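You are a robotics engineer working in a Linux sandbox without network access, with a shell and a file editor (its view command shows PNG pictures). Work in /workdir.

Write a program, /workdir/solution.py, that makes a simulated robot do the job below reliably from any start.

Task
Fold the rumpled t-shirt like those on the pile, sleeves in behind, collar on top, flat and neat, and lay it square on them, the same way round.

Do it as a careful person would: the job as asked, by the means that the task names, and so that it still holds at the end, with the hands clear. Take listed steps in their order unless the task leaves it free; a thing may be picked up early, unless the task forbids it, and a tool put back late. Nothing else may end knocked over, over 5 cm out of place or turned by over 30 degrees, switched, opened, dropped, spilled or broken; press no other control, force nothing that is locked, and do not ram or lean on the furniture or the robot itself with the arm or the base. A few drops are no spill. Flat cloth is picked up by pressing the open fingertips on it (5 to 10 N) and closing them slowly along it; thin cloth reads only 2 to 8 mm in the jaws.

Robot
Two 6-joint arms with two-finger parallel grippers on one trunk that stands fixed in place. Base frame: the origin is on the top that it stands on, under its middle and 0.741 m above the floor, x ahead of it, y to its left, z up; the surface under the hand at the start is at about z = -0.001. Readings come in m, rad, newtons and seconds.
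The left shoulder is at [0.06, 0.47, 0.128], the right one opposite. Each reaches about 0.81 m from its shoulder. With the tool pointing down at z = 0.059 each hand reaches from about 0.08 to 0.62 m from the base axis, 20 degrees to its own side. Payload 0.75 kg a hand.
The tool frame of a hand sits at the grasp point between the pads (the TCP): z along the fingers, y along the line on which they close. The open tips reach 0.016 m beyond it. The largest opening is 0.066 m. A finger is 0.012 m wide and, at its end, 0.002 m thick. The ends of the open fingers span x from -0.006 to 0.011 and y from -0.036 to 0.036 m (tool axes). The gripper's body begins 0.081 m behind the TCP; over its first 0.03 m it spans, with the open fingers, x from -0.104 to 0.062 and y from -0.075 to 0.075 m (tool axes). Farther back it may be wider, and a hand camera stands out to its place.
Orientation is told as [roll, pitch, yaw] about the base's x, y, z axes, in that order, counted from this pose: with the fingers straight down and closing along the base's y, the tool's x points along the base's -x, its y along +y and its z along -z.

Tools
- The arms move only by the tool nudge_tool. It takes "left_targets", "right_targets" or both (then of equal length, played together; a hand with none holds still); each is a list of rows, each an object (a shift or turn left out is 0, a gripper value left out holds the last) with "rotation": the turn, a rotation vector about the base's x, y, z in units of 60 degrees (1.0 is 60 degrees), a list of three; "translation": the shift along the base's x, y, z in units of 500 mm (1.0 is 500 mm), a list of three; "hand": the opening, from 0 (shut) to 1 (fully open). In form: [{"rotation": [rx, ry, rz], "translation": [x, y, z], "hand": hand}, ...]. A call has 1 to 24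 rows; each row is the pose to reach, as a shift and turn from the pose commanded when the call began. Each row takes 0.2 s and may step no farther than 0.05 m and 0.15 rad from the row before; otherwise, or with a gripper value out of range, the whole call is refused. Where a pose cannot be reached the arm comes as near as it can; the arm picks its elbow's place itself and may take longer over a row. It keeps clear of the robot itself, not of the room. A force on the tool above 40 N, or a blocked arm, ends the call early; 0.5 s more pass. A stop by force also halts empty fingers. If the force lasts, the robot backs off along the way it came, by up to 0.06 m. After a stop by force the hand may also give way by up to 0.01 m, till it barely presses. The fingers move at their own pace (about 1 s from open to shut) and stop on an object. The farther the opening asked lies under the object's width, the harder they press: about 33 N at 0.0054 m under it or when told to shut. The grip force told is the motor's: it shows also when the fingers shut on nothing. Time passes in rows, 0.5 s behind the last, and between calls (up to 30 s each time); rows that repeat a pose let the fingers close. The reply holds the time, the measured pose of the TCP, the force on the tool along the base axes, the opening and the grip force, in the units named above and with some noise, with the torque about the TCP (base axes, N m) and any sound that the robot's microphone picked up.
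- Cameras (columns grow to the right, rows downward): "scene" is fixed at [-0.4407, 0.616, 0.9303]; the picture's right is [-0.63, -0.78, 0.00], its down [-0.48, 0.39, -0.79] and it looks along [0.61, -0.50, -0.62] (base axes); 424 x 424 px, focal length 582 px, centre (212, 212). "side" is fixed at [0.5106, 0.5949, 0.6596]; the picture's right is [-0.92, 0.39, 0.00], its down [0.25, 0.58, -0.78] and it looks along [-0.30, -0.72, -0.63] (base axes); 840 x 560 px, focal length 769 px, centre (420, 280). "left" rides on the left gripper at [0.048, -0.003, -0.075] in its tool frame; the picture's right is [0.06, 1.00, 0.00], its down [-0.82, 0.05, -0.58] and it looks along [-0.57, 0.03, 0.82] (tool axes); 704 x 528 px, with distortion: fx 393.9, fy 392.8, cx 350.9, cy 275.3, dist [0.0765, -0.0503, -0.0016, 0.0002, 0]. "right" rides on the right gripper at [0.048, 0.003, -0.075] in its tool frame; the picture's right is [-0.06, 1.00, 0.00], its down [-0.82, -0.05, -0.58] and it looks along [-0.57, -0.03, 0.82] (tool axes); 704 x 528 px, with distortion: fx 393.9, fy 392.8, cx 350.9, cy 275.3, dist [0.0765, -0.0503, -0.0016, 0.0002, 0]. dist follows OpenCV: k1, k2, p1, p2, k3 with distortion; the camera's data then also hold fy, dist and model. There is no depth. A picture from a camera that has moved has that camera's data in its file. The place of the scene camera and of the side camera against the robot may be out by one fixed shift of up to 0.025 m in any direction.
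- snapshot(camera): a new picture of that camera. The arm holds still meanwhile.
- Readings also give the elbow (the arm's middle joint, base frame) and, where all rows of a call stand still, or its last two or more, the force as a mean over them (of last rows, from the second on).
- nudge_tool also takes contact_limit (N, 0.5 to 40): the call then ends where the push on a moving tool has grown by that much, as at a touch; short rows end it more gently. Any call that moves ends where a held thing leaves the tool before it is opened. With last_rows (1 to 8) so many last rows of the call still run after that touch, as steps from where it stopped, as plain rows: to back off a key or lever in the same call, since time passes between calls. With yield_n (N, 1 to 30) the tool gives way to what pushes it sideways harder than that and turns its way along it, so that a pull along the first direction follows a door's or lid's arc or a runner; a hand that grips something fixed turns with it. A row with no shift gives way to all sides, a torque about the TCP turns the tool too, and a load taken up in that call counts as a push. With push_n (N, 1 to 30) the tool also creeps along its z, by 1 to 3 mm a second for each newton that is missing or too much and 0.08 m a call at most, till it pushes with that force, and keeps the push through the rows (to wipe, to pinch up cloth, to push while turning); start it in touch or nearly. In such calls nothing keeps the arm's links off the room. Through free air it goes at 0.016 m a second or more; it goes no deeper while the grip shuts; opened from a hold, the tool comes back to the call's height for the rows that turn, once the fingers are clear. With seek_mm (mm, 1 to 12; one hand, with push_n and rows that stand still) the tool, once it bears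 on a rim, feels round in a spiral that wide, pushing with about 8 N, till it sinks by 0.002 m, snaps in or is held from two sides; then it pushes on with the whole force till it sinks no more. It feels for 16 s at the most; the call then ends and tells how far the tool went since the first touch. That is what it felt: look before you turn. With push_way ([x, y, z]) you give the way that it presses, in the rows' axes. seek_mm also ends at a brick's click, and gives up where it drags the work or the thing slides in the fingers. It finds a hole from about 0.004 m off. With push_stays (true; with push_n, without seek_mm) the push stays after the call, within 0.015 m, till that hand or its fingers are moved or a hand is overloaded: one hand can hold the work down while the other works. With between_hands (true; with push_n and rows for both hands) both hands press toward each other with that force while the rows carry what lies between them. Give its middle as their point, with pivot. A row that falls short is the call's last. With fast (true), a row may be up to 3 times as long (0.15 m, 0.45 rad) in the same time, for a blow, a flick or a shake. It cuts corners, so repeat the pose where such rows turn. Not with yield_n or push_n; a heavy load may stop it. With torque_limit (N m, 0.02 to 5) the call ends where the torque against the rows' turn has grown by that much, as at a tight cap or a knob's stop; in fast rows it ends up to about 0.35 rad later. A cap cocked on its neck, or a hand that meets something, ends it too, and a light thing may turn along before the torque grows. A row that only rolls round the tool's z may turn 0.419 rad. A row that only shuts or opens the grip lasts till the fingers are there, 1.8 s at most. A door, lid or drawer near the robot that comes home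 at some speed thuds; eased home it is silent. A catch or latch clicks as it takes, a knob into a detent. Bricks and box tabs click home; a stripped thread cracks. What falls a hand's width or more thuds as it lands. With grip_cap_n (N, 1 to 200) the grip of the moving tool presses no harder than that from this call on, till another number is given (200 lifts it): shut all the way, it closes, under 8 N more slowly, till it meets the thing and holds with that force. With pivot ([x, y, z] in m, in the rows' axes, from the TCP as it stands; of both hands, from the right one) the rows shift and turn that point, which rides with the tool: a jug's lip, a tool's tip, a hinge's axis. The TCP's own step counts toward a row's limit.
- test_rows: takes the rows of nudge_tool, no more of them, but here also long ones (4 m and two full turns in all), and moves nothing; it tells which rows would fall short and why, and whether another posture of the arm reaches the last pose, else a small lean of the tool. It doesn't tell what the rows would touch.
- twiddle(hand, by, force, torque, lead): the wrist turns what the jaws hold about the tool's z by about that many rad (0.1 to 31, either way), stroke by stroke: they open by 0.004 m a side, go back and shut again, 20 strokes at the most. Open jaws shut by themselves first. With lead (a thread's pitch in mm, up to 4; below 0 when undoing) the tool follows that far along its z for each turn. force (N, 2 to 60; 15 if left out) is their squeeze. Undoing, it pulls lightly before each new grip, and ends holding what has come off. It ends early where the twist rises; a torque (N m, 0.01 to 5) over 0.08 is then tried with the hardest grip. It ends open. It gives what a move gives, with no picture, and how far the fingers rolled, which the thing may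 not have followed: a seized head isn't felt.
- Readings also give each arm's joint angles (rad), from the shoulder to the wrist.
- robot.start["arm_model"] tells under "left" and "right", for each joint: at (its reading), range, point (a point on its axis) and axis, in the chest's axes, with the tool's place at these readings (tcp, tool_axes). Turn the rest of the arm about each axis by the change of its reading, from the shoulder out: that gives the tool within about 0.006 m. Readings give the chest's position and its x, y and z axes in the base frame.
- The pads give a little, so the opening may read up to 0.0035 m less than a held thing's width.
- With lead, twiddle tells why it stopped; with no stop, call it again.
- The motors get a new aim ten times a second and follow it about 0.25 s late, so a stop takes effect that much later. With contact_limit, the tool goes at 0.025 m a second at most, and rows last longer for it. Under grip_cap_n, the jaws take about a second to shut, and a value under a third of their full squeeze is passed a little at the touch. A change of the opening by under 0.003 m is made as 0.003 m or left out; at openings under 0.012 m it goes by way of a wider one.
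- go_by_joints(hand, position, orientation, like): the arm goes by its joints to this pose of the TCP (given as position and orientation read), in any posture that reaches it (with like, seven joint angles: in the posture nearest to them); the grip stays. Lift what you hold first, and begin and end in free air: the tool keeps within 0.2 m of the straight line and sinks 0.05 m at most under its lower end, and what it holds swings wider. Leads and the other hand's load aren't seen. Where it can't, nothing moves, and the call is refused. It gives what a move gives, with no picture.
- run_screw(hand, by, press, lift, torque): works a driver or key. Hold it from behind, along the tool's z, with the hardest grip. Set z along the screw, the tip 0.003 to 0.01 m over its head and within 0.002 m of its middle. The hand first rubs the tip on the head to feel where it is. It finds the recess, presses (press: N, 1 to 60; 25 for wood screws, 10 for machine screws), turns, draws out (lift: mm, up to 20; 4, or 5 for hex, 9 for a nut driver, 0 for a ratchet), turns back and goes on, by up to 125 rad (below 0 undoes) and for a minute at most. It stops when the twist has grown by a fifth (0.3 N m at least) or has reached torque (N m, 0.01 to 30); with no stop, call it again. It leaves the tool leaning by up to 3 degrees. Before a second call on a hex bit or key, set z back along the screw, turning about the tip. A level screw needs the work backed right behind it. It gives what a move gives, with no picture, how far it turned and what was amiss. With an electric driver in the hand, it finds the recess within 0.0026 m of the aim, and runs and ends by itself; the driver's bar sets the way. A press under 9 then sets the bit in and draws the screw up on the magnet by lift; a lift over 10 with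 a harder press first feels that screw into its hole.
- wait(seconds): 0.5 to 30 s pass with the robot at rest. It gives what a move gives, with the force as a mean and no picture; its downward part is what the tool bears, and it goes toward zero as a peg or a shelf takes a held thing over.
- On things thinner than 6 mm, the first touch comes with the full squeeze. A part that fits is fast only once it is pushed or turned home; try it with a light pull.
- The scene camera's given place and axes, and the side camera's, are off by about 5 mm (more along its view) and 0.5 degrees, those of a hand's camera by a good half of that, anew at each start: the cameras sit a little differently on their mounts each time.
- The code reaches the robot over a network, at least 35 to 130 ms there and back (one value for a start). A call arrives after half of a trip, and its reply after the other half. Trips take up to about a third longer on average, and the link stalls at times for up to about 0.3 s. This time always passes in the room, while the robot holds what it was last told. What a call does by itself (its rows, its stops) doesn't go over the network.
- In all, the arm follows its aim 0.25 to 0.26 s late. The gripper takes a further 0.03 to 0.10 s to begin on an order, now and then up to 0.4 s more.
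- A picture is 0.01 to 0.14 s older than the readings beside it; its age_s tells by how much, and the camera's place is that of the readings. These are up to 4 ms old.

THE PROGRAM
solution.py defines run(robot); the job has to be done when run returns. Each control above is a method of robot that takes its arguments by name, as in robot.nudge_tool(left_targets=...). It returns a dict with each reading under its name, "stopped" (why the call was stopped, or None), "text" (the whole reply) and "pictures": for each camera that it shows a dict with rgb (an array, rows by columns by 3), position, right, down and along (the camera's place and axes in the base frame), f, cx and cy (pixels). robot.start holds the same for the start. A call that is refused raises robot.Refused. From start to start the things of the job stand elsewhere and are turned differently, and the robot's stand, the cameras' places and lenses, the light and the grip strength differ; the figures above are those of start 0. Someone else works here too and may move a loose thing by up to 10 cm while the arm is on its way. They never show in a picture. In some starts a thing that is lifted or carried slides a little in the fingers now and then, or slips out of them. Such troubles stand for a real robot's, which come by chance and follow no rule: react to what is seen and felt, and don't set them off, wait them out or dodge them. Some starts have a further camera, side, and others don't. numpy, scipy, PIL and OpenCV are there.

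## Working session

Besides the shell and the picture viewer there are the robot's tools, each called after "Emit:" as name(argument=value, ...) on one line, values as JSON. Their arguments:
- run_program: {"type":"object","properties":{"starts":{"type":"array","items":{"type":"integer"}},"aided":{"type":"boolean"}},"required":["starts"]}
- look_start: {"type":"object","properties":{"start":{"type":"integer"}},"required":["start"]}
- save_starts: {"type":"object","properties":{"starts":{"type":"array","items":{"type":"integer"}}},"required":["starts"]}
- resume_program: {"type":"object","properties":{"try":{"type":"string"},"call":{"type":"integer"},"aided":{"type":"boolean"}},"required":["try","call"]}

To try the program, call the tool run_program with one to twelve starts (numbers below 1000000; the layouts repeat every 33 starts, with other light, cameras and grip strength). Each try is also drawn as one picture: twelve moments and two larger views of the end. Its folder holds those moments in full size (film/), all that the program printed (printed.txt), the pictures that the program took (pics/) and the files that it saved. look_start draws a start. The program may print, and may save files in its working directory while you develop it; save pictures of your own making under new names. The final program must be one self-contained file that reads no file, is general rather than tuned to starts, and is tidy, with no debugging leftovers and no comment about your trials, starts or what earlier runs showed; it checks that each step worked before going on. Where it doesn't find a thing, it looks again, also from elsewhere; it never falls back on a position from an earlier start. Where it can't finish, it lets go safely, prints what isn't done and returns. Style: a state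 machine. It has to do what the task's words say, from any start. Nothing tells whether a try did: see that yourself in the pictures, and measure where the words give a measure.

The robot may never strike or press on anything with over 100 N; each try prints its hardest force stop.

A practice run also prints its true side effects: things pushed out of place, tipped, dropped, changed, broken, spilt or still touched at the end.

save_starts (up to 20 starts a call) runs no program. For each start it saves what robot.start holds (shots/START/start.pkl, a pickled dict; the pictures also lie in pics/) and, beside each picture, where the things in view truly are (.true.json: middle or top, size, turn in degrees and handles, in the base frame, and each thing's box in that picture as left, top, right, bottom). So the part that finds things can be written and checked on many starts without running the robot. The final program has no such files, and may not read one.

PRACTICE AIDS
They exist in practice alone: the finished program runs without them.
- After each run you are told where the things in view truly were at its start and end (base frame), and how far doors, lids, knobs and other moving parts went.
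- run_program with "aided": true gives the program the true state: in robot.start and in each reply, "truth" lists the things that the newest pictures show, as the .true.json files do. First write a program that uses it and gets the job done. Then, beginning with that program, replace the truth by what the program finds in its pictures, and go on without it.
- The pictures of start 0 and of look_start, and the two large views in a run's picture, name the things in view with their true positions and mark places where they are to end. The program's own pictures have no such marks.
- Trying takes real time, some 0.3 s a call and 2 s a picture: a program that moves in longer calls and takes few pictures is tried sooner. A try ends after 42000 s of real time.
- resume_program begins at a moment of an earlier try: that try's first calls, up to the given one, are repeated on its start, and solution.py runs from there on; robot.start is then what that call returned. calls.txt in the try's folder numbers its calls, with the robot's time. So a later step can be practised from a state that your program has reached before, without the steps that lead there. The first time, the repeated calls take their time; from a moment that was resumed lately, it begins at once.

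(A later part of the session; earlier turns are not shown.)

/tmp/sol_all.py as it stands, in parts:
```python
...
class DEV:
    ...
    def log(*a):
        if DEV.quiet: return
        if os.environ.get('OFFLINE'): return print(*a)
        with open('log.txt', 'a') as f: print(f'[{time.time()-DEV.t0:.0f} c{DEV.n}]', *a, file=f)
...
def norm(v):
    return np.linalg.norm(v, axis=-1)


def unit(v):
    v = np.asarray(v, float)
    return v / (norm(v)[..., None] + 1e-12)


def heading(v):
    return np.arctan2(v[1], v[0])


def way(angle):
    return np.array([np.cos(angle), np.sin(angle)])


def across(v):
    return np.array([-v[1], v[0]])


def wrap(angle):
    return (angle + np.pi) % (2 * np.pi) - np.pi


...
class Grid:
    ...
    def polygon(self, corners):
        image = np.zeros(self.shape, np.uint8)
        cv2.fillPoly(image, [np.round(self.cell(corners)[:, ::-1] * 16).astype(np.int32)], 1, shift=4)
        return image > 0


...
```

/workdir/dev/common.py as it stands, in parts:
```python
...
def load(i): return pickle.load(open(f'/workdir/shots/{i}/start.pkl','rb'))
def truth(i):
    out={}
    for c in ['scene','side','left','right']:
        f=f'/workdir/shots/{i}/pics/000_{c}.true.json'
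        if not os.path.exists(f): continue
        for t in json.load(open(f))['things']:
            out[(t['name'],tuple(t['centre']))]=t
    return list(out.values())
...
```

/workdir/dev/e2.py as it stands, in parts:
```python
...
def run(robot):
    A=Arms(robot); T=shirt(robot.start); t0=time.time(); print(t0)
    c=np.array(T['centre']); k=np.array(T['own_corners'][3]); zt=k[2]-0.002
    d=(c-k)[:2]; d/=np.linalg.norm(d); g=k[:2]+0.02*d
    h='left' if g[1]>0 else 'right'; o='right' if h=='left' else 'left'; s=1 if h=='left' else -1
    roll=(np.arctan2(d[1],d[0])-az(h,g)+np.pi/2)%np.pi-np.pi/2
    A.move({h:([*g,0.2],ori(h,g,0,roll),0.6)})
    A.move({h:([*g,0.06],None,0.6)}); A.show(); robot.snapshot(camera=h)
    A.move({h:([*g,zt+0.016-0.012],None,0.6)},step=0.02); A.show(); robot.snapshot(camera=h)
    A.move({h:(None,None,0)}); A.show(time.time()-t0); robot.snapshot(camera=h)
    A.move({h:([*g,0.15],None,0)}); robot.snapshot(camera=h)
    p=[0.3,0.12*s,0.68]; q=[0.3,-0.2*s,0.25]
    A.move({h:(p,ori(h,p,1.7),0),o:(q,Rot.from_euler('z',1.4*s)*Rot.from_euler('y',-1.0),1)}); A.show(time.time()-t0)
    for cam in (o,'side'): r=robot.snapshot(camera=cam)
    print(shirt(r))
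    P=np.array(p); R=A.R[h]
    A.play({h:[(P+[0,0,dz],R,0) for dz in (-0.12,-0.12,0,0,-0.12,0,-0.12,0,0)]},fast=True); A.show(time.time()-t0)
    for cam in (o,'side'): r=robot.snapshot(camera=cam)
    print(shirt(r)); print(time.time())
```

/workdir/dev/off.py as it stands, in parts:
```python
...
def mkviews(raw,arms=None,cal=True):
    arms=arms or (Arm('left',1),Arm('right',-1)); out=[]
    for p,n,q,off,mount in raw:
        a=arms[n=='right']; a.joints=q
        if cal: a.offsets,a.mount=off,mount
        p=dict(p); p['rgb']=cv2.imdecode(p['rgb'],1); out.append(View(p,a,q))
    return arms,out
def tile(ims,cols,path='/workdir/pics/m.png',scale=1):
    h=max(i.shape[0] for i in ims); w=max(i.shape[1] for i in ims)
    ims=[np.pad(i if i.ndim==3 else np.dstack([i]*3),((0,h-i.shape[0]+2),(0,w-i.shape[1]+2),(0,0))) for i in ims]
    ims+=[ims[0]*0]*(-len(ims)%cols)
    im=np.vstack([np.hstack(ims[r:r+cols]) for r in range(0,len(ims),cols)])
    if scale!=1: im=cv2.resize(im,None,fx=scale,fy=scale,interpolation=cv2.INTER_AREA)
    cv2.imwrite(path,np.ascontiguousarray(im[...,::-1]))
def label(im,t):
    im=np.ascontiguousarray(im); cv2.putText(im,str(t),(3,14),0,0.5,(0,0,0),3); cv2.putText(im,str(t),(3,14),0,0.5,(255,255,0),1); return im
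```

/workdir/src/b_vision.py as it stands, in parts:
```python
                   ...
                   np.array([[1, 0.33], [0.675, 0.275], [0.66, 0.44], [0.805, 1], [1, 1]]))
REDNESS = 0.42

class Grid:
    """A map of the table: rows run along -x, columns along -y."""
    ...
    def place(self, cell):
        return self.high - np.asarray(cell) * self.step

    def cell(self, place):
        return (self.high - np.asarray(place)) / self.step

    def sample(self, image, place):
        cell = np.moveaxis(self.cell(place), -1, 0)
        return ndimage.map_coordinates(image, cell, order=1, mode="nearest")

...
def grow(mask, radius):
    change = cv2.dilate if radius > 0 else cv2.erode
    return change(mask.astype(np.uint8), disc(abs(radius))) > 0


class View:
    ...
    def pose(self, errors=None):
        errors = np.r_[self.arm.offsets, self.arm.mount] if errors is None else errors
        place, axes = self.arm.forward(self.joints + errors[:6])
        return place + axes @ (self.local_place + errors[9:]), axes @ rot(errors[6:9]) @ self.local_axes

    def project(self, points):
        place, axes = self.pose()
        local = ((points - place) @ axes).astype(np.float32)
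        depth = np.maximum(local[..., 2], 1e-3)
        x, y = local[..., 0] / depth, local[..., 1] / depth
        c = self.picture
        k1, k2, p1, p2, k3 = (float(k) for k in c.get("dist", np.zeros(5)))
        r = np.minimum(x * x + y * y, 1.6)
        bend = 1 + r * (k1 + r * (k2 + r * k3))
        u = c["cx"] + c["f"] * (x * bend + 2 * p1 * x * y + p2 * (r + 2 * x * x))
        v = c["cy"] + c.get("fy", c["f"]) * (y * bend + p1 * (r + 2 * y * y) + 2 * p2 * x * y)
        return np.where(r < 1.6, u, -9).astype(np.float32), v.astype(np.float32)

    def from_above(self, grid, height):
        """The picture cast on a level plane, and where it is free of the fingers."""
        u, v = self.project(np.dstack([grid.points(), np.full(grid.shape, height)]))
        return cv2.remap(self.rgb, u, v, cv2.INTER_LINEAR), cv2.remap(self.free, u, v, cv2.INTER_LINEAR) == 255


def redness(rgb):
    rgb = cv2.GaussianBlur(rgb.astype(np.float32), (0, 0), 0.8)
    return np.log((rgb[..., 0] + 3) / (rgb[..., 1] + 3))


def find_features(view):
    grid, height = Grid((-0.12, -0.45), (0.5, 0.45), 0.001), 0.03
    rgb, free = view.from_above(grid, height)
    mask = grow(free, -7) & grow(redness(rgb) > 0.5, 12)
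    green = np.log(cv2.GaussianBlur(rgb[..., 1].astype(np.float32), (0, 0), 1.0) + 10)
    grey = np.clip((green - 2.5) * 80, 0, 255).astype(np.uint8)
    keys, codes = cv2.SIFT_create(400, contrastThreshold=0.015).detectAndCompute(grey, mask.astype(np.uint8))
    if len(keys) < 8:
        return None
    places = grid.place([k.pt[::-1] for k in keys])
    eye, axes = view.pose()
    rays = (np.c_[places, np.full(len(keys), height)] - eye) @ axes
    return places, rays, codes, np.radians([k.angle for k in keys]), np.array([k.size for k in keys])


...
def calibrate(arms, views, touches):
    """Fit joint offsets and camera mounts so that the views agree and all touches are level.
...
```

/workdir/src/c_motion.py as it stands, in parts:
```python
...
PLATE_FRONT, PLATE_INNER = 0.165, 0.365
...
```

Emit:
run_program(starts=[0,1,2,3,4,5,6,7,8,9,10,11], aided=true)

```text
start 0: the program ran to its end; ended at 97 s after 54 calls; force stops 0; side effects: none; picture: runs/007_start0/film.png
truly, at the start (base frame, m): red t-shirt middle [0.285, 0.187, 0.021], its own corners (two of the hem, then the upper outer ends) [[0.239, 0.157, 0.002], [0.288, 0.194, 0.001], [0.327, 0.131, 0.0], [0.225, 0.295, 0.001]], the middle of its top edge [0.325, 0.229, 0.001], 21% lying open; folded red t-shirt middle [0.16, -0.212, 0.03], turned -112.0 degrees; folded red t-shirt middle [0.17, -0.215, 0.009], turned -115.0 degrees
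truly, at the end (base frame, m): red t-shirt middle [0.285, 0.187, 0.021], its own corners (two of the hem, then the upper outer ends) [[0.239, 0.157, 0.002], [0.288, 0.194, 0.001], [0.327, 0.131, 0.0], [0.225, 0.295, 0.001]], the middle of its top edge [0.325, 0.229, 0.001], 21% lying open; folded red t-shirt middle [0.16, -0.212, 0.03], turned -112.0 degrees; folded red t-shirt middle [0.17, -0.215, 0.009], turned -115.0 degrees

start 1: the program ran to its end; ended at 93 s after 54 calls; force stops 0; side effects: none; picture: runs/007_start1/film.png
truly, at the start (base frame, m): red t-shirt middle [0.187, 0.11, 0.013], its own corners (two of the hem, then the upper outer ends) [[0.157, 0.064, -0.006], [0.187, 0.117, -0.007], [0.248, 0.076, -0.008], [0.088, 0.184, -0.007]], the middle of its top edge [0.207, 0.164, -0.007], 22% lying open; folded red t-shirt middle [0.301, -0.235, 0.022], turned -109.0 degrees; folded red t-shirt middle [0.309, -0.229, 0.001], turned -111.0 degrees
truly, at the end (base frame, m): red t-shirt middle [0.187, 0.11, 0.013], its own corners (two of the hem, then the upper outer ends) [[0.157, 0.064, -0.006], [0.187, 0.117, -0.007], [0.248, 0.076, -0.008], [0.088, 0.184, -0.007]], the middle of its top edge [0.207, 0.164, -0.007], 22% lying open; folded red t-shirt middle [0.301, -0.235, 0.022], turned -109.0 degrees; folded red t-shirt middle [0.309, -0.229, 0.001], turned -111.0 degrees

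start 2: the program ran to its end; ended at 98 s after 54 calls; force stops 0; side effects: none; picture: runs/007_start2/film.png
truly, at the start (base frame, m): red t-shirt middle [0.007, -0.163, 0.013], its own corners (two of the hem, then the upper outer ends) [[0.062, -0.164, -0.006], [0.0, -0.166, -0.007], [0.004, -0.093, -0.008], [-0.004, -0.286, -0.007]], the middle of its top edge [-0.05, -0.175, -0.007], 22% lying open; cleaner bottle middle [0.452, 0.783, 0.038], turned 75.0 degrees
truly, at the end (base frame, m): red t-shirt middle [0.007, -0.163, 0.013], its own corners (two of the hem, then the upper outer ends) [[0.062, -0.164, -0.006], [0.0, -0.166, -0.007], [0.004, -0.093, -0.008], [-0.004, -0.286, -0.007]], the middle of its top edge [-0.05, -0.175, -0.007], 22% lying open; folded red t-shirt middle [0.161, 0.146, 0.022], turned 62.0 degrees; folded red t-shirt middle [0.152, 0.149, 0.001], turned 60.0 degrees

start 3: the program ran to its end; ended at 91 s after 54 calls; force stops 0; side effects: none; picture: runs/007_start3/film.png
truly, at the start (base frame, m): red t-shirt middle [0.182, -0.033, 0.014], its own corners (two of the hem, then the upper outer ends) [[0.231, -0.007, -0.004], [0.179, -0.039, -0.006], [0.146, 0.027, -0.006], [0.232, -0.146, -0.006]], the middle of its top edge [0.138, -0.071, -0.006], 22% lying open; folded red t-shirt middle [0.319, 0.276, 0.024], turned 62.0 degrees; folded red t-shirt middle [0.31, 0.272, 0.003], turned 59.0 degrees
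truly, at the end (base frame, m): red t-shirt middle [0.182, -0.033, 0.014], its own corners (two of the hem, then the upper outer ends) [[0.231, -0.007, -0.004], [0.179, -0.039, -0.006], [0.146, 0.027, -0.006], [0.232, -0.146, -0.006]], the middle of its top edge [0.138, -0.071, -0.006], 22% lying open; folded red t-shirt middle [0.319, 0.276, 0.024], turned 62.0 degrees; folded red t-shirt middle [0.31, 0.272, 0.003], turned 59.0 degrees

start 4: the program ran to its end; ended at 93 s after 54 calls; force stops 0; side effects: none; picture: runs/007_start4/film.png
truly, at the start (base frame, m): red t-shirt middle [0.176, -0.145, 0.014], its own corners (two of the hem, then the upper outer ends) [[0.219, -0.11, -0.005], [0.174, -0.152, -0.006], [0.129, -0.094, -0.007], [0.247, -0.246, -0.006]], the middle of its top edge [0.14, -0.191, -0.006], 22% lying open; folded red t-shirt middle [0.075, 0.208, 0.023], turned 104.0 degrees
truly, at the end (base frame, m): red t-shirt middle [0.176, -0.145, 0.014], its own corners (two of the hem, then the upper outer ends) [[0.219, -0.11, -0.005], [0.174, -0.152, -0.006], [0.129, -0.094, -0.007], [0.247, -0.246, -0.006]], the middle of its top edge [0.14, -0.191, -0.006], 22% lying open; folded red t-shirt middle [0.075, 0.208, 0.023], turned 104.0 degrees; folded red t-shirt middle [0.066, 0.202, 0.002], turned 101.0 degrees

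start 5: the program ran to its end; ended at 97 s after 54 calls; force stops 0; side effects: none; picture: runs/007_start5/film.png
truly, at the start (base frame, m): red t-shirt middle [0.167, 0.139, 0.014], its own corners (two of the hem, then the upper outer ends) [[0.112, 0.137, -0.004], [0.174, 0.142, -0.006], [0.173, 0.069, -0.006], [0.173, 0.262, -0.006]], the middle of its top edge [0.223, 0.153, -0.006], 22% lying open; folded red t-shirt middle [0.17, -0.195, 0.024], turned -88.0 degrees; folded red t-shirt middle [0.182, -0.187, 0.003], turned -90.0 degrees
truly, at the end (base frame, m): red t-shirt middle [0.167, 0.139, 0.014], its own corners (two of the hem, then the upper outer ends) [[0.112, 0.137, -0.004], [0.174, 0.142, -0.006], [0.173, 0.069, -0.006], [0.173, 0.262, -0.006]], the middle of its top edge [0.223, 0.153, -0.006], 22% lying open; folded red t-shirt middle [0.17, -0.195, 0.024], turned -88.0 degrees; folded red t-shirt middle [0.182, -0.187, 0.003], turned -90.0 degrees

start 6: the program ran to its end; ended at 97 s after 54 calls; force stops 0; side effects: none; picture: runs/007_start6/film.png
truly, at the start (base frame, m): red t-shirt middle [0.157, 0.155, 0.021], its own corners (two of the hem, then the upper outer ends) [[0.104, 0.136, 0.002], [0.161, 0.16, 0.001], [0.184, 0.09, 0.0], [0.123, 0.273, 0.001]], the middle of its top edge [0.206, 0.186, 0.001], 22% lying open; folded red t-shirt middle [0.105, -0.216, 0.03], turned -88.0 degrees; folded red t-shirt middle [0.118, -0.207, 0.009], turned -90.0 degrees
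truly, at the end (base frame, m): red t-shirt middle [0.157, 0.155, 0.021], its own corners (two of the hem, then the upper outer ends) [[0.104, 0.136, 0.002], [0.161, 0.16, 0.001], [0.184, 0.09, 0.0], [0.123, 0.273, 0.001]], the middle of its top edge [0.206, 0.186, 0.001], 22% lying open; folded red t-shirt middle [0.105, -0.216, 0.03], turned -88.0 degrees; folded red t-shirt middle [0.118, -0.207, 0.009], turned -90.0 degrees

start 7: the program ran to its end; ended at 94 s after 54 calls; force stops 0; side effects: none; picture: runs/007_start7/film.png
truly, at the start (base frame, m): red t-shirt middle [0.144, -0.255, 0.013], its own corners (two of the hem, then the upper outer ends) [[0.188, -0.221, -0.005], [0.142, -0.262, -0.007], [0.098, -0.202, -0.007], [0.213, -0.357, -0.007]], the middle of its top edge [0.108, -0.3, -0.006], 22% lying open; folded red t-shirt middle [0.202, 0.177, 0.023], turned 69.0 degrees; folded red t-shirt middle [0.193, 0.172, 0.002], turned 66.0 degrees
truly, at the end (base frame, m): red t-shirt middle [0.144, -0.255, 0.013], its own corners (two of the hem, then the upper outer ends) [[0.188, -0.221, -0.005], [0.142, -0.262, -0.007], [0.098, -0.202, -0.007], [0.213, -0.357, -0.007]], the middle of its top edge [0.108, -0.3, -0.006], 22% lying open; folded red t-shirt middle [0.202, 0.177, 0.023], turned 69.0 degrees; folded red t-shirt middle [0.193, 0.172, 0.002], turned 66.0 degrees

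start 8: the program ran to its end; ended at 93 s after 54 calls; force stops 0; side effects: none; picture: runs/007_start8/film.png
truly, at the start (base frame, m): red t-shirt middle [0.175, 0.022, 0.018], its own corners (two of the hem, then the upper outer ends) [[0.119, 0.021, -0.001], [0.181, 0.026, -0.002], [0.18, -0.048, -0.003], [0.18, 0.145, -0.002]], the middle of its top edge [0.231, 0.036, -0.002], 22% lying open; folded red t-shirt middle [0.075, -0.239, 0.027], turned -107.0 degrees; folded red t-shirt middle [0.085, -0.242, 0.006], turned -110.0 degrees
truly, at the end (base frame, m): red t-shirt middle [0.175, 0.022, 0.018], its own corners (two of the hem, then the upper outer ends) [[0.119, 0.021, -0.001], [0.181, 0.026, -0.002], [0.18, -0.048, -0.003], [0.18, 0.145, -0.002]], the middle of its top edge [0.231, 0.036, -0.002], 22% lying open; folded red t-shirt middle [0.075, -0.239, 0.027], turned -107.0 degrees; folded red t-shirt middle [0.085, -0.242, 0.006], turned -110.0 degrees

start 9: the program ran to its end; ended at 96 s after 54 calls; force stops 0; side effects: none; picture: runs/007_start9/film.png
truly, at the start (base frame, m): red t-shirt middle [0.259, 0.078, 0.018], its own corners (two of the hem, then the upper outer ends) [[0.206, 0.06, 0.0], [0.263, 0.083, -0.002], [0.284, 0.012, -0.002], [0.227, 0.197, -0.002]], the middle of its top edge [0.308, 0.107, -0.002], 22% lying open; folded red t-shirt middle [0.279, -0.26, 0.028], turned -80.0 degrees; folded red t-shirt middle [0.29, -0.248, 0.007], turned -83.0 degrees
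truly, at the end (base frame, m): red t-shirt middle [0.259, 0.078, 0.018], its own corners (two of the hem, then the upper outer ends) [[0.206, 0.06, 0.0], [0.263, 0.083, -0.002], [0.284, 0.012, -0.002], [0.227, 0.197, -0.002]], the middle of its top edge [0.308, 0.107, -0.002], 22% lying open; folded red t-shirt middle [0.279, -0.26, 0.028], turned -80.0 degrees; folded red t-shirt middle [0.29, -0.248, 0.007], turned -83.0 degrees

start 10: the program ran to its end; ended at 97 s after 54 calls; force stops 0; side effects: none; picture: runs/007_start10/film.png
truly, at the start (base frame, m): red t-shirt middle [0.188, 0.238, 0.015], its own corners (two of the hem, then the upper outer ends) [[0.138, 0.214, -0.004], [0.192, 0.244, -0.005], [0.222, 0.177, -0.006], [0.142, 0.352, -0.005]], the middle of its top edge [0.233, 0.274, -0.005], 22% lying open; folded red t-shirt middle [0.206, -0.17, 0.024], turned -62.0 degrees; folded red t-shirt middle [0.211, -0.165, 0.003], turned -64.0 degrees
truly, at the end (base frame, m): red t-shirt middle [0.188, 0.238, 0.015], its own corners (two of the hem, then the upper outer ends) [[0.138, 0.214, -0.004], [0.192, 0.244, -0.005], [0.222, 0.177, -0.006], [0.142, 0.352, -0.005]], the middle of its top edge [0.233, 0.274, -0.005], 22% lying open; folded red t-shirt middle [0.206, -0.17, 0.024], turned -62.0 degrees; folded red t-shirt middle [0.211, -0.165, 0.003], turned -64.0 degrees

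start 11: the program ran to its end; ended at 94 s after 54 calls; force stops 0; side effects: none; picture: runs/007_start11/film.png
truly, at the start (base frame, m): red t-shirt middle [0.247, -0.237, 0.014], its own corners (two of the hem, then the upper outer ends) [[0.299, -0.219, -0.005], [0.242, -0.243, -0.006], [0.22, -0.172, -0.007], [0.278, -0.356, -0.006]], the middle of its top edge [0.197, -0.267, -0.006], 22% lying open; folded red t-shirt middle [0.232, 0.229, 0.023], turned 82.0 degrees; folded red t-shirt middle [0.222, 0.23, 0.002], turned 80.0 degrees; cleaner bottle middle [0.464, 0.864, 0.039], turned 86.0 degrees
truly, at the end (base frame, m): red t-shirt middle [0.247, -0.237, 0.014], its own corners (two of the hem, then the upper outer ends) [[0.299, -0.219, -0.005], [0.242, -0.243, -0.006], [0.22, -0.172, -0.007], [0.278, -0.356, -0.006]], the middle of its top edge [0.197, -0.267, -0.006], 22% lying open; folded red t-shirt middle [0.232, 0.229, 0.023], turned 82.0 degrees; folded red t-shirt middle [0.222, 0.23, 0.002], turned 80.0 degrees
```

```bash
cd /workdir; cat runs/007*/log.txt | cut -c1-200 | grep -v cal; du -sh runs; df -h /workdir
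```

```text
[72 c46] touch [0.1 0.1] -0.0009736396820958643
[80 c52] touch [0.25 0.  ] -0.0008102576881501185
[69 c46] touch [0.  0.2] -0.00999799855517879
[76 c52] touch [ 0.1 -0.1] -0.011108811275262118
[71 c46] touch [0.  0.2] -0.005946844044819887
[79 c52] touch [ 0.   -0.27] -0.002665049942261643
[69 c46] touch [0.25 0.  ] -0.010041888014888825
[76 c52] touch [0.25 0.  ] -0.005641671849661887
[72 c46] touch [0.   0.27] -0.0033037087604347593
[81 c52] touch [ 0.25 -0.1 ] -0.010028893813273126
[71 c46] touch [0.  0.2] -0.006398172174450541
[78 c52] touch [ 0.25 -0.27] -0.007966427675636437
[69 c46] touch [0.25 0.1 ] -0.007310852424380045
[76 c52] touch [ 0.   -0.27] -0.0020102331932618824
[69 c46] touch [0.25 0.  ] -0.00664557668858699
[77 c52] touch [0.25 0.  ] -0.007066096647094216
[73 c46] touch [0.25 0.  ] 0.0023664756164486905
[81 c52] touch [0.25 0.  ] 0.0006512542979583424
[69 c46] touch [0.2 0. ] -0.0061742394680362675
[78 c52] touch [0.2 0. ] -0.006086055270001514
[70 c46] touch [0.25 0.27] -0.0030733653546223157
[76 c52] touch [ 0.25 -0.42] -0.0017165774459856238
[70 c46] touch [0.1  0.27] -0.0019113744960072496
[77 c52] touch [ 0.1 -0.1] -0.0037558421759223033
656M	runs
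Filesystem      Size  Used Avail Use% Mounted on
/dev/vda        252G  2.2G   79G   3% /
```

```bash
cd /workdir; cat >> src/b_vision.py <<'EOF'
class Mosaic:
    """Several views joined into one map, in colours relative to the table's."""

    def __init__(self, views, grid, height):
        self.grid = grid
        points = grid.points()
        colour = np.zeros(grid.shape + (3,), np.float32)
        weight = np.zeros(grid.shape, np.float32)
        red_votes, bare_votes = np.zeros(grid.shape, int), np.zeros(grid.shape, int)
        for view in views:
            rgb, free = view.from_above(grid, height)
            relative = rgb.astype(np.float32) / view.table_colour()
            red = redness(relative * 160) > REDNESS
            dark = ~red & (relative.max(2) < 0.42)
            free &= ~grow(grow(dark, -0.008 / grid.step), 0.014 / grid.step)
            red_votes += free & red
            bare_votes += free & ~red & ~dark
            eye = view.pose()[0]
            distance = np.hypot(2.0 * norm(points - eye[:2]), eye[2])
            border = cv2.distanceTransform(free.astype(np.uint8), cv2.DIST_L2, 3) * grid.step
            share = (np.minimum(border / 0.04, 1) ** 2 * (0.4 / distance) ** 8).astype(np.float32)
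            colour += relative * share[..., None]
            weight += share
        self.seen = weight > 0
        self.colour = colour / np.maximum(weight, 1e-30)[..., None]
        self.red = (red_votes > 0) & (bare_votes == 0)


def find_edges(mosaic):
    """The table's long edges as (normal, offset, whether a wall rises there)."""
    grid = mosaic.grid
    shade = np.log(cv2.GaussianBlur(mosaic.colour, (0, 0), 1.0) + 0.02)
    points = grid.points()
    plates = (points[..., 0] < PLATE_FRONT + 0.02) & (abs(points[..., 1]) > PLATE_INNER - 0.02)
    usable = grow(mosaic.seen & ~grow(redness(mosaic.colour * 160) > REDNESS, 0.02 / grid.step) & ~plates, -4)
    layers = (shade[..., 1], 3 * (shade[..., 0] - shade[..., 1]), 2 * (shade[..., 1] - shade[..., 2]))
    offsets, run = np.arange(0.02, 0.76, 0.003), np.arange(-0.55, 0.55, 0.01)

    def contrast(normal):
        spots = offsets[:, None, None] * normal + run[:, None] * across(normal)
        valid = grid.sample(usable.astype(np.float32), spots) > 0.99
        steps = np.array([grid.sample(layer, spots + 0.006 * normal) - grid.sample(layer, spots - 0.006 * normal)
                          for layer in layers])
        return abs((np.clip(steps, -0.15, 0.15) * valid).sum(2)).sum(0) / (valid.sum(1) + 15)

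    angles = np.radians(np.arange(-32, 32, 0.7))
    ahead = np.array([contrast(way(a)) * (offsets > 0.2) for a in angles])
    behind = np.array([contrast(-way(a)) * (offsets < 0.45) for a in angles])
    best = np.argmax(ahead.max(1) + behind.max(1))
    edges = []
    for normal, scores in ((way(angles[best]), ahead[best]), (-way(angles[best]), behind[best])):
        strong = np.flatnonzero((scores >= ndimage.maximum_filter1d(scores, 7)) & (scores > 0.7 * scores.max()))
        offset = offsets[strong[0]] if scores.max() > 0.06 else 0.25
        beyond = usable & (points @ normal > offset + 0.03) & (abs(points[..., 1]) < 0.5)
        floor = beyond.sum() > 200 and np.median(layers[1][beyond]) > 0.15
        DEV.log('edge', normal, offset, scores.max(), beyond.sum(), [np.median(l[beyond]) for l in layers])  #DEV
        edges.append((normal, offset, not floor))
    return edges


EOF
python3 - <<'EOF'
s=open('src/b_vision.py').read()
s=s.replace('''cv2.remap(self.free, u, v, cv2.INTER_LINEAR) == 255

''','''cv2.remap(self.free, u, v, cv2.INTER_LINEAR) == 255

    def table_colour(self):
        rgb, free = self.from_above(Grid((-0.1, -0.6), (0.5, 0.6), 0.008), 0.0)
        pixels = rgb[free & (redness(rgb) < REDNESS)].astype(np.float32)
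        if len(pixels) < 20:
            return np.full(3, 160, np.float32)
        return np.median(pixels[pixels[:, 1] >= np.percentile(pixels[:, 1], 60)], 0)

''')
open('src/b_vision.py','w').write(s)
EOF
cd dev; cat > t1.py <<'EOF'
from off import *
from common import truth
ims=[]
for s in range(12):
    d=f'../runs/007_start{s}/'
    raw,t=pickle.load(open(d+'survey.pkl','rb')); arms,V=mkviews(raw,cal=False)
    if not os.path.exists(d+'cal.pkl'):
        z,sp=calibrate(arms,V,[(arms[n=='right'],q) for n,q in t]); pickle.dump((z,sp,[(a.offsets,a.mount) for a in arms]),open(d+'cal.pkl','wb'))
    z,sp,c=pickle.load(open(d+'cal.pkl','rb'))
    for a,(o,m) in zip(arms,c): a.offsets,a.mount=o,m
    print(s,'z err',z-(truth(s)[0]['top_z']-0.065))
    g=Grid((-0.45,-0.7),(0.8,0.7),0.004); m=Mosaic(V,g,z); E=find_edges(m)
    im=np.clip(m.colour*180,0,255).astype('u1')
    for n,o,w in E: cv2.line(im,*[tuple(g.cell(o*n+k*across(n))[::-1].astype(int).tolist()) for k in (-1,1)],(255,0,255) if w else (0,0,255),1)
    ims.append(label(im,s))
tile(ims,4)
EOF
time python3 t1.py | cut -c1-220 | sed 's/np.float32//g'
```

```text
cal 1210 [0.396 1.06 ] [array([-0.413, -0.296, -0.329, -2.169, -3.041, -2.457]), array([-0.63 ,  0.171,  0.148, -1.616,  1.84 ,  2.231])] -0.0010624346538312766
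0 z err -6.243465383127568e-05
edge [ 0.982 -0.191] 0.6529999999999998 0.31319589614868165 6353 [(-0.1279259), (-0.21948978), (-0.02266787)]
edge [-0.982  0.191] 0.06799999999999999 0.366665607545434 11451 [(-0.37657717), (0.3229647), (0.32037044)]
cal 1122 [0.45  1.151] [array([ 1.496,  0.203,  0.307, -5.441, -0.938,  2.061]), array([-0.071,  0.258,  0.734, -0.089, -0.796, -3.605])] -0.010221874023909144
1 z err -0.0012218740239091433
edge [0.992 0.125] 0.6319999999999999 0.3148011279707195 6957 [(-0.11530051), (-0.21559632), (0.010453969)]
edge [-0.992 -0.125] 0.08299999999999999 0.3676828989168493 10674 [(-0.4010076), (0.32248747), (0.37507844)]
cal 669 [0.324 0.903] [array([ 1.032, -0.063, -0.17 , -2.637,  0.295, -2.148]), array([ 0.263, -0.691,  0.456, -0.251, -0.872, -1.388])] -0.005248853854577252
2 z err 0.003751146145422749
edge [ 0.968 -0.25 ] 0.30799999999999994 0.3485159116370656 26027 [(-0.3131438), (0.28020006), (0.33437163)]
edge [-0.968  0.25 ] 0.4069999999999999 0.1490581346594769 293 [(-0.2135747), (-0.19504684), (0.056102246)]
cal 970 [0.482 1.079] [array([-0.968,  0.36 , -0.669,  2.967,  2.303,  2.566]), array([ 0.744,  0.551, -0.361, -2.908,  2.651,  2.578])] -0.007368286066508675
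3 z err 0.0006317139334913249
edge [ 0.996 -0.094] 0.47599999999999987 0.38018312707411506 18008 [(-0.45907342), (0.3548861), (0.36108053)]
edge [-0.996  0.094] 0.25099999999999995 0.28947215331228154 4824 [(-0.21629825), (-0.22556247), (-0.003228709)]
cal 1020 [0.372 1.04 ] [array([ 1.25 , -0.478, -0.439, -1.923,  2.324, -0.584]), array([ 0.593,  0.244,  0.019, -0.287, -1.405, -1.307])] -0.003766792756643821
4 z err 0.004233207243356179
edge [0.975 0.222] 0.3829999999999999 0.2817653280789735 21736 [(-0.45553115), (0.3454218), (0.3786514)]
edge [-0.975 -0.222] 0.32599999999999996 0.24332749641547768 2773 [(-0.14565054), (-0.22252473), (-0.03690137)]
cal 799 [0.31 0.97] [array([-0.562,  0.24 , -0.407,  1.693,  0.257,  1.826]), array([ 0.333,  0.359, -0.068, -1.221,  0.147,  4.241])] -0.006752864556192538
5 z err 0.001247135443807462
edge [ 0.998 -0.07 ] 0.5809999999999998 0.2857135009765625 11837 [(-0.107847884), (-0.17495316), (-0.0065621138)]
edge [-0.998  0.07 ] 0.13999999999999996 0.35753422567289167 8913 [(-0.34081993), (0.345887), (0.34818476)]
cal 638 [0.417 1.22 ] [array([-1.493,  0.455, -1.119,  3.091, -0.938, -1.751]), array([-0.51 , -0.269, -0.073, -0.516,  1.058,  3.152])] 0.0012533664919918055
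6 z err 0.0022533664919918064
edge [ 0.993 -0.118] 0.6319999999999999 0.3039534606933594 8316 [(-0.080606416), (-0.16729768), (0.014472313)]
edge [-0.993  0.118] 0.08599999999999998 0.3676828989168493 11389 [(-0.3039225), (0.31209135), (0.37724406)]
cal 665 [0.275 0.815] [array([ 0.151, -0.456,  0.082, -2.562,  1.314, -0.653]), array([ 0.378,  0.141, -0.411, -2.55 ,  4.547,  2.358])] -0.0060509434342336105
7 z err 0.0019490565657663897
edge [0.999 0.052] 0.3859999999999999 0.25448501110076904 21964 [(-0.37489972), (0.30010566), (0.33109817)]
edge [-0.999 -0.052] 0.32599999999999996 0.3029856747143889 2739 [(-0.10668239), (-0.22302362), (0.02634108)]
cal 759 [0.339 1.103] [array([-0.159,  0.269, -0.643,  0.522, -1.226,  0.531]), array([ 0.877, -0.293, -0.304, -3.116, -0.911,  1.369])] -0.0024256380096713353
8 z err 0.0015743619903286683
edge [ 0.977 -0.215] 0.6199999999999999 0.299422106696564 8159 [(-0.14837128), (-0.24091905), (-0.034925)]
edge [-0.977  0.215] 0.10099999999999998 0.3676606155023342 10304 [(-0.42665118), (0.31586254), (0.33836114)]
cal 1098 [0.395 1.023] [array([-0.926,  0.504, -0.144,  2.464,  0.825, -2.053]), array([-0.054,  0.362,  0.194,  0.003,  0.777,  4.671])] -0.002526196309493819
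9 z err 0.0014738036905061844
edge [ 1.    -0.021] 0.6559999999999998 0.33564794921875 6811 [(-0.09121777), (-0.21585698), (0.009086013)]
edge [-1.     0.021] 0.061999999999999986 0.3533564329147339 11946 [(-0.3961172), (0.34109956), (0.35161453)]
cal 1097 [0.687 1.679] [array([ 2.294, -0.371,  0.074, -6.621,  0.637,  0.495]), array([ 0.305,  0.106,  0.311,  0.083, -0.775, -3.349])] -0.004116331832256161
10 z err 0.0028836681677438386
edge [ 0.996 -0.094] 0.5899999999999999 0.3197094213182681 8855 [(-0.07748706), (-0.21373415), (-0.034501553)]
edge [-0.996  0.094] 0.12799999999999997 0.3666666525381583 9191 [(-0.40154958), (0.32863685), (0.36633307)]
cal 1054 [0.39  0.947] [array([ 0.253, -0.128, -0.125, -2.102, -0.221, -1.15 ]), array([-0.558, -0.362,  0.269,  0.352,  1.403, -1.741])] -0.007824713984253112
11 z err 0.00017528601574688836
edge [ 0.998 -0.07 ] 0.4729999999999999 0.37705928443843484 17000 [(-0.4291842), (0.3235743), (0.36694634)]
edge [-0.998  0.07 ] 0.25099999999999995 0.2815417674050402 5133 [(-0.14297354), (-0.20040953), (0.02720195)]
real	0m43.695s
user	0m43.424s
sys	0m0.242s
```

View /workdir/pics/m.png

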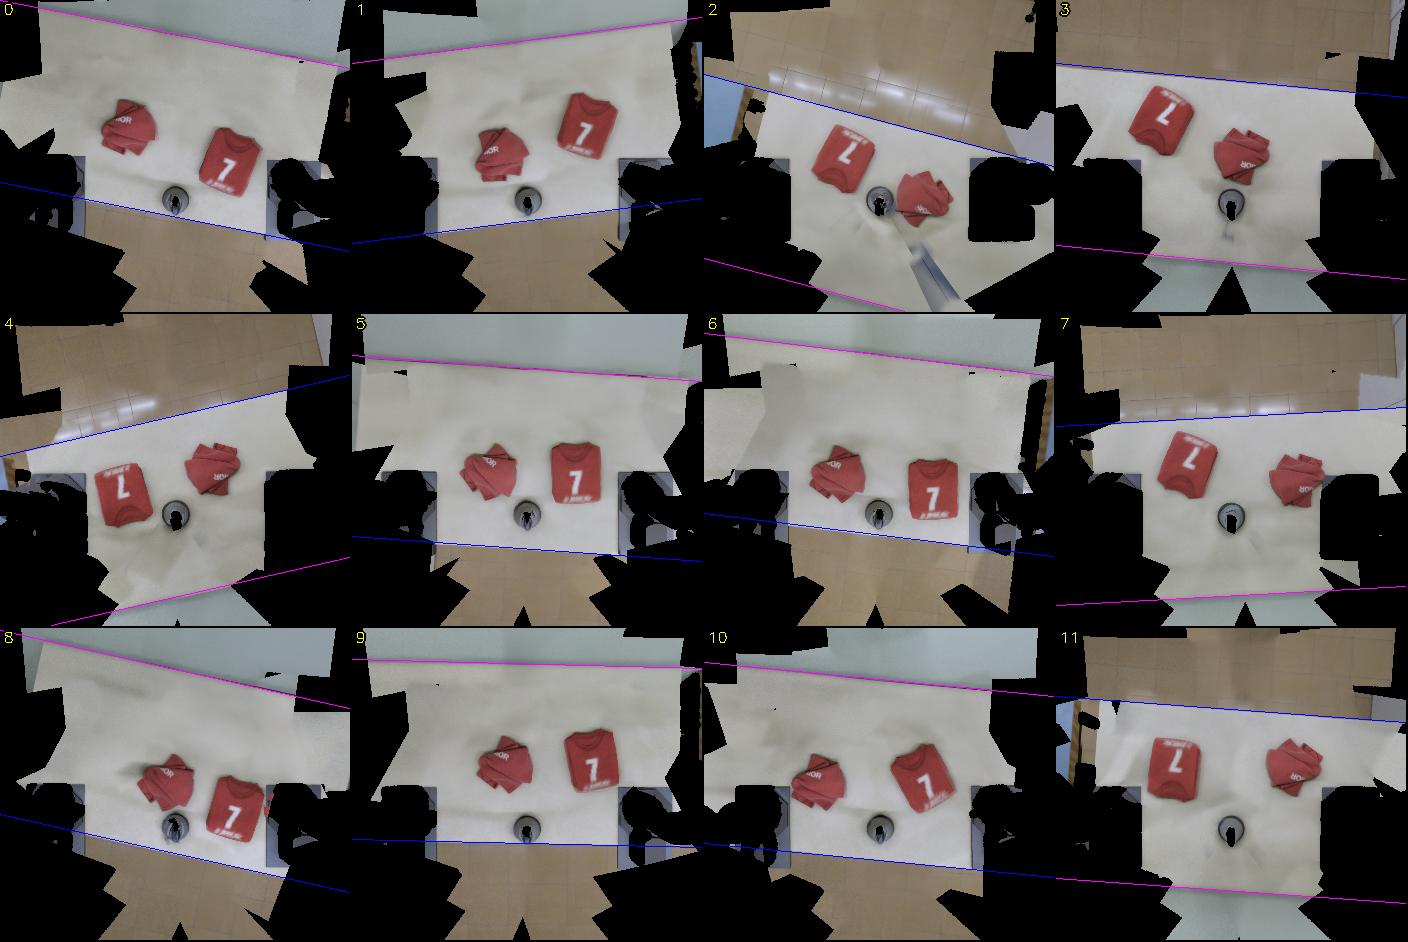

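```bash
cd /workdir; python3 - <<'EOF'
s=open('src/b_vision.py').read()
s=s.replace("REDNESS = 0.42","REDNESS = 0.38")
s=s.replace('''    return np.log((rgb[..., 0] + 3) / (rgb[..., 1] + 3))
''','''    r, g, b = np.moveaxis(np.log(rgb + 3), -1, 0)
    return r - g - 0.5 * np.maximum(g - b, 0)
''')
s=s.replace("grow(redness(rgb) > 0.5, 12)","grow(redness(rgb) > REDNESS, 12)")
s=s.replace("        DEV.log('edge', normal, offset, scores.max(), beyond.sum(), [np.median(l[beyond]) for l in layers])  #DEV\n","")
s=s.replace("        self.red = (red_votes > 0) & (bare_votes == 0)\n","""        self.red = self.seen & (redness(self.colour * 160) > REDNESS)
        self.red_in_all = (red_votes > 0) & (bare_votes * 6 < red_votes)
""")
s=s.replace("~grow(redness(mosaic.colour * 160) > REDNESS, 0.02 / grid.step)","~grow(mosaic.red, 0.02 / grid.step)")
s+='''def blobs(mask):
    labels, count = ndimage.label(mask)
    sizes = np.bincount(labels.ravel(), minlength=count + 1)[1:]
    return [labels == k + 1 for k in np.argsort(-sizes)[:4]]


def outline_of(mask, grid):
    """The outer border of a mask, counter-clockwise."""
    contours, _ = cv2.findContours(mask.astype(np.uint8), cv2.RETR_EXTERNAL, cv2.CHAIN_APPROX_NONE)
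    line = grid.place(max(contours, key=cv2.contourArea)[:, 0, ::-1])
    return line if cv2.contourArea(line.astype(np.float32), True) > 0 else line[::-1]


class Packet:
    """A folded shirt seen from above: a rectangle whose `up` points to the collar."""

    def __init__(self, mask, printed, grid, top):
        self.top = top
        line = outline_of(mask, grid)
        _, sides, angle = cv2.minAreaRect(line.astype(np.float32))
        up = way(np.radians(angle + 90 * (sides[1] > sides[0])))
        for _ in range(2):
            u, v = line @ across(up), line @ up
            middle = abs(v - (v.max() + v.min()) / 2) < 0.36 * np.ptp(v)
            flanks = [middle & (s * (u - u.mean()) > 0) for s in (-1, 1)]
            up = unit(up + np.mean([np.polyfit(v[k], u[k], 1)[0] for k in flanks]) * across(up))
        self.print_area = printed.sum() * grid.step ** 2
        if printed.any() and (grid.points()[printed].mean(0) - grid.points()[mask].mean(0)) @ up > 0:
            up = -up
        u, v = line @ across(up), line @ up
        low, high = np.percentile(np.c_[u, v], [2, 98], axis=0)
        self.up, self.size = up, high - low + grid.step
        self.centre = (low + high) / 2 @ np.array([across(up), up])
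        self.fill = mask.sum() * grid.step ** 2 / self.size.prod()

    def local(self, xy):
        return (xy - self.centre) @ np.array([across(self.up), self.up]).T

    def outside(self, xy):
        """Distance from the rectangle, below zero within it."""
        excess = abs(self.local(xy)) - self.size / 2
        return norm(np.maximum(excess, 0)) + np.minimum(excess.max(-1), 0)


def find_pile(views, top):
    """The most rectangular patch of cloth at this height, or None."""
    grid = Grid((-0.25, -0.56), (0.64, 0.56), 0.002)
    red = Mosaic(views, grid, top - 0.006).red_in_all
    solid = ndimage.binary_fill_holes(grow(grow(red, 2), -2))
    found = []
    for core in blobs(grow(solid, -0.045 / grid.step)):
        mask = blobs(grow(grow(solid & grow(core, 0.066 / grid.step), -3), 3))[0]
        found.append(Packet(mask, grow(mask, -4) & ~red, grid, top))
    DEV.log('pile', [(p.centre, p.size, round(p.fill, 2), round(p.print_area * 1e4)) for p in found])  #DEV
    found = [packet for packet in found if packet.fill > 0.85 and packet.size.min() > 0.12]
    return max(found, key=lambda packet: packet.fill, default=None)


'''
open('src/b_vision.py','w').write(s)
EOF
cd dev; cat > t2.py <<'EOF'
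from off import *
ims=[]
for s in range(12):
    d=f'../runs/007_start{s}/'
    raw,t=pickle.load(open(d+'survey.pkl','rb')); arms,V=mkviews(raw,cal=False)
    z,sp,c=pickle.load(open(d+'cal.pkl','rb'))
    for a,(o,m) in zip(arms,c): a.offsets,a.mount=o,m
    T=pickle.load(open(d+'truth.pkl','rb')); tp=max([t for t in T if 'folded' in t['name']],key=lambda t:t['centre'][2]); ts=[t for t in T if t['name']=='red t-shirt'][0]
    DEV.quiet=s>1
    p=find_pile(V,z+0.04); print(s,'err',p.local(np.array(tp['centre'][:2]))*1e3,np.degrees(wrap(heading(p.up)-np.radians(tp['yaw']+90))).round(1),p.size,p.fill.round(2))
    if s<6:
      c=np.array(ts['centre'][:2]); g=Grid(c-0.17,c+0.17,0.0007); m=Mosaic(V,g,z+0.005)
      im=np.clip(m.colour*220,0,255).astype('u1'); im[m.red_in_all&~grow(m.red_in_all,-1)]=(0,255,0)
      for i,k in enumerate(ts['own_corners']+[ts['neck']]): cv2.circle(im,tuple(g.cell(k[:2])[::-1].astype(int).tolist()),3,(0,0,255),-1); cv2.putText(im,str(i),tuple(g.cell(k[:2])[::-1].astype(int).tolist()),0,0.5,(255,255,0))
      ims.append(label(im,s))
tile(ims,3)
EOF
time python3 t2.py | cut -c1-220 | sed 's/np.float32//g'
```

```text
pile [(array([0.267, 0.183]), array([0.153, 0.195]), np.float64(0.73), 0), (array([ 0.211, -0.207]), array([0.126, 0.141]), np.float64(0.73), 0), (array([ 0.19 , -0.257]), array([0.121, 0.139]), np.float64(0.74), 0)]Traceback (most recent call last):
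  File "/workdir/dev/t2.py", line 10, in <module>
    p=find_pile(V,z+0.04); print(s,'err',p.local(np.array(tp['centre'][:2]))*1e3,np.degrees(wrap(heading(p.up)-np.radians(tp['yaw']+90))).round(1),p.size,p.fill.round(2))
                                         ^^^^^^^
AttributeError: 'NoneType' object has no attribute 'local'

real	0m1.243s
user	0m1.124s
sys	0m0.118s
```

View /workdir/pics/m.png

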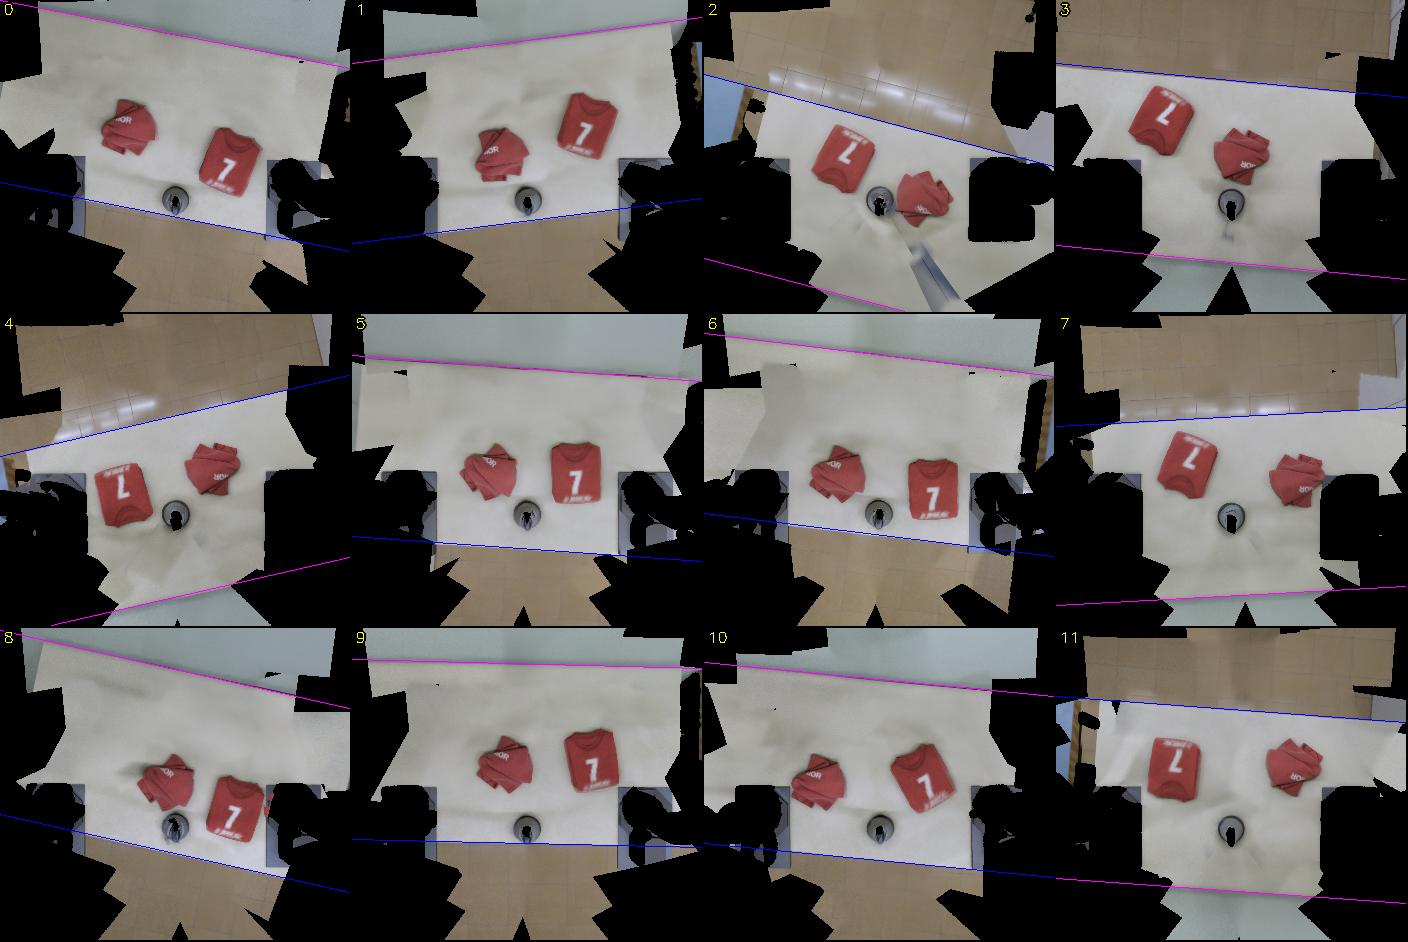

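```bash
cd /workdir; sed -i 's/solid = ndimage.binary_fill_holes(grow(grow(red, 2), -2))/solid = np.any([ndimage.binary_fill_holes(grow(grow(blob, 10), -10)) for blob in blobs(red)] + [red], 0)/' src/b_vision.py; cd dev; time python3 t2.py | cut -c1-220 | sed 's/np.float32//g'
```

```text
pile [(array([ 0.156, -0.214]), array([0.18 , 0.214]), np.float64(0.93), 44), (array([0.282, 0.185]), array([0.186, 0.201]), np.float64(0.71), 10)]
0 err [3.183 3.027] -1.1 [0.18  0.214] 0.93
pile [(array([ 0.295, -0.235]), array([0.176, 0.209]), np.float64(0.93), 43), (array([0.186, 0.114]), array([0.191, 0.192]), np.float64(0.7), 12)]
1 err [1.569 5.491] 1.1 [0.176 0.209] 0.93Traceback (most recent call last):
  File "/workdir/dev/t2.py", line 10, in <module>
    p=find_pile(V,z+0.04); print(s,'err',p.local(np.array(tp['centre'][:2]))*1e3,np.degrees(wrap(heading(p.up)-np.radians(tp['yaw']+90))).round(1),p.size,p.fill.round(2))
                                         ^^^^^^^
AttributeError: 'NoneType' object has no attribute 'local'

real	0m3.974s
user	0m3.687s
sys	0m0.281s
```

```bash
cd /workdir/dev; cat > t3.py <<'EOF'
from off import *
ims=[]
for s in (1,2,6):
    d=f'../runs/007_start{s}/'
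    raw,t=pickle.load(open(d+'survey.pkl','rb')); arms,V=mkviews(raw,cal=False)
    z,sp,c=pickle.load(open(d+'cal.pkl','rb'))
    for a,(o,m) in zip(arms,c): a.offsets,a.mount=o,m
    T=pickle.load(open(d+'truth.pkl','rb')); tp=max([t for t in T if 'folded' in t['name']],key=lambda t:t['centre'][2]); ts=[t for t in T if t['name']=='red t-shirt'][0]
    for t,h in ((ts,0.005),(tp,0.034),(tp,0.028)):
      c=np.array(t['centre'][:2]); g=Grid(c-0.17,c+0.17,0.0008); m=Mosaic(V,g,z+h)
      im=np.clip(m.colour*220,0,255).astype('u1'); im[m.red_in_all&~grow(m.red_in_all,-1)]=(0,255,0)
      for i,k in enumerate(ts['own_corners']+[ts['neck']]): cv2.circle(im,tuple(g.cell(k[:2])[::-1].astype(int).tolist()),3,(0,0,255),-1); cv2.putText(im,str(i),tuple(g.cell(k[:2])[::-1].astype(int).tolist()),0,0.5,(255,255,0))
      u=way(np.radians(tp['yaw'])); P=g.polygon(np.array([tp['centre'][:2]+a*u*0.0945+b*across(u)*0.1145 for a,b in ((1,1),(1,-1),(-1,-1),(-1,1))])); im[P&~grow(P,-1)]=(0,0,255)
      ims.append(label(im,s))
tile(ims,3)
EOF
python3 t3.py
```

```text
(no output)
```

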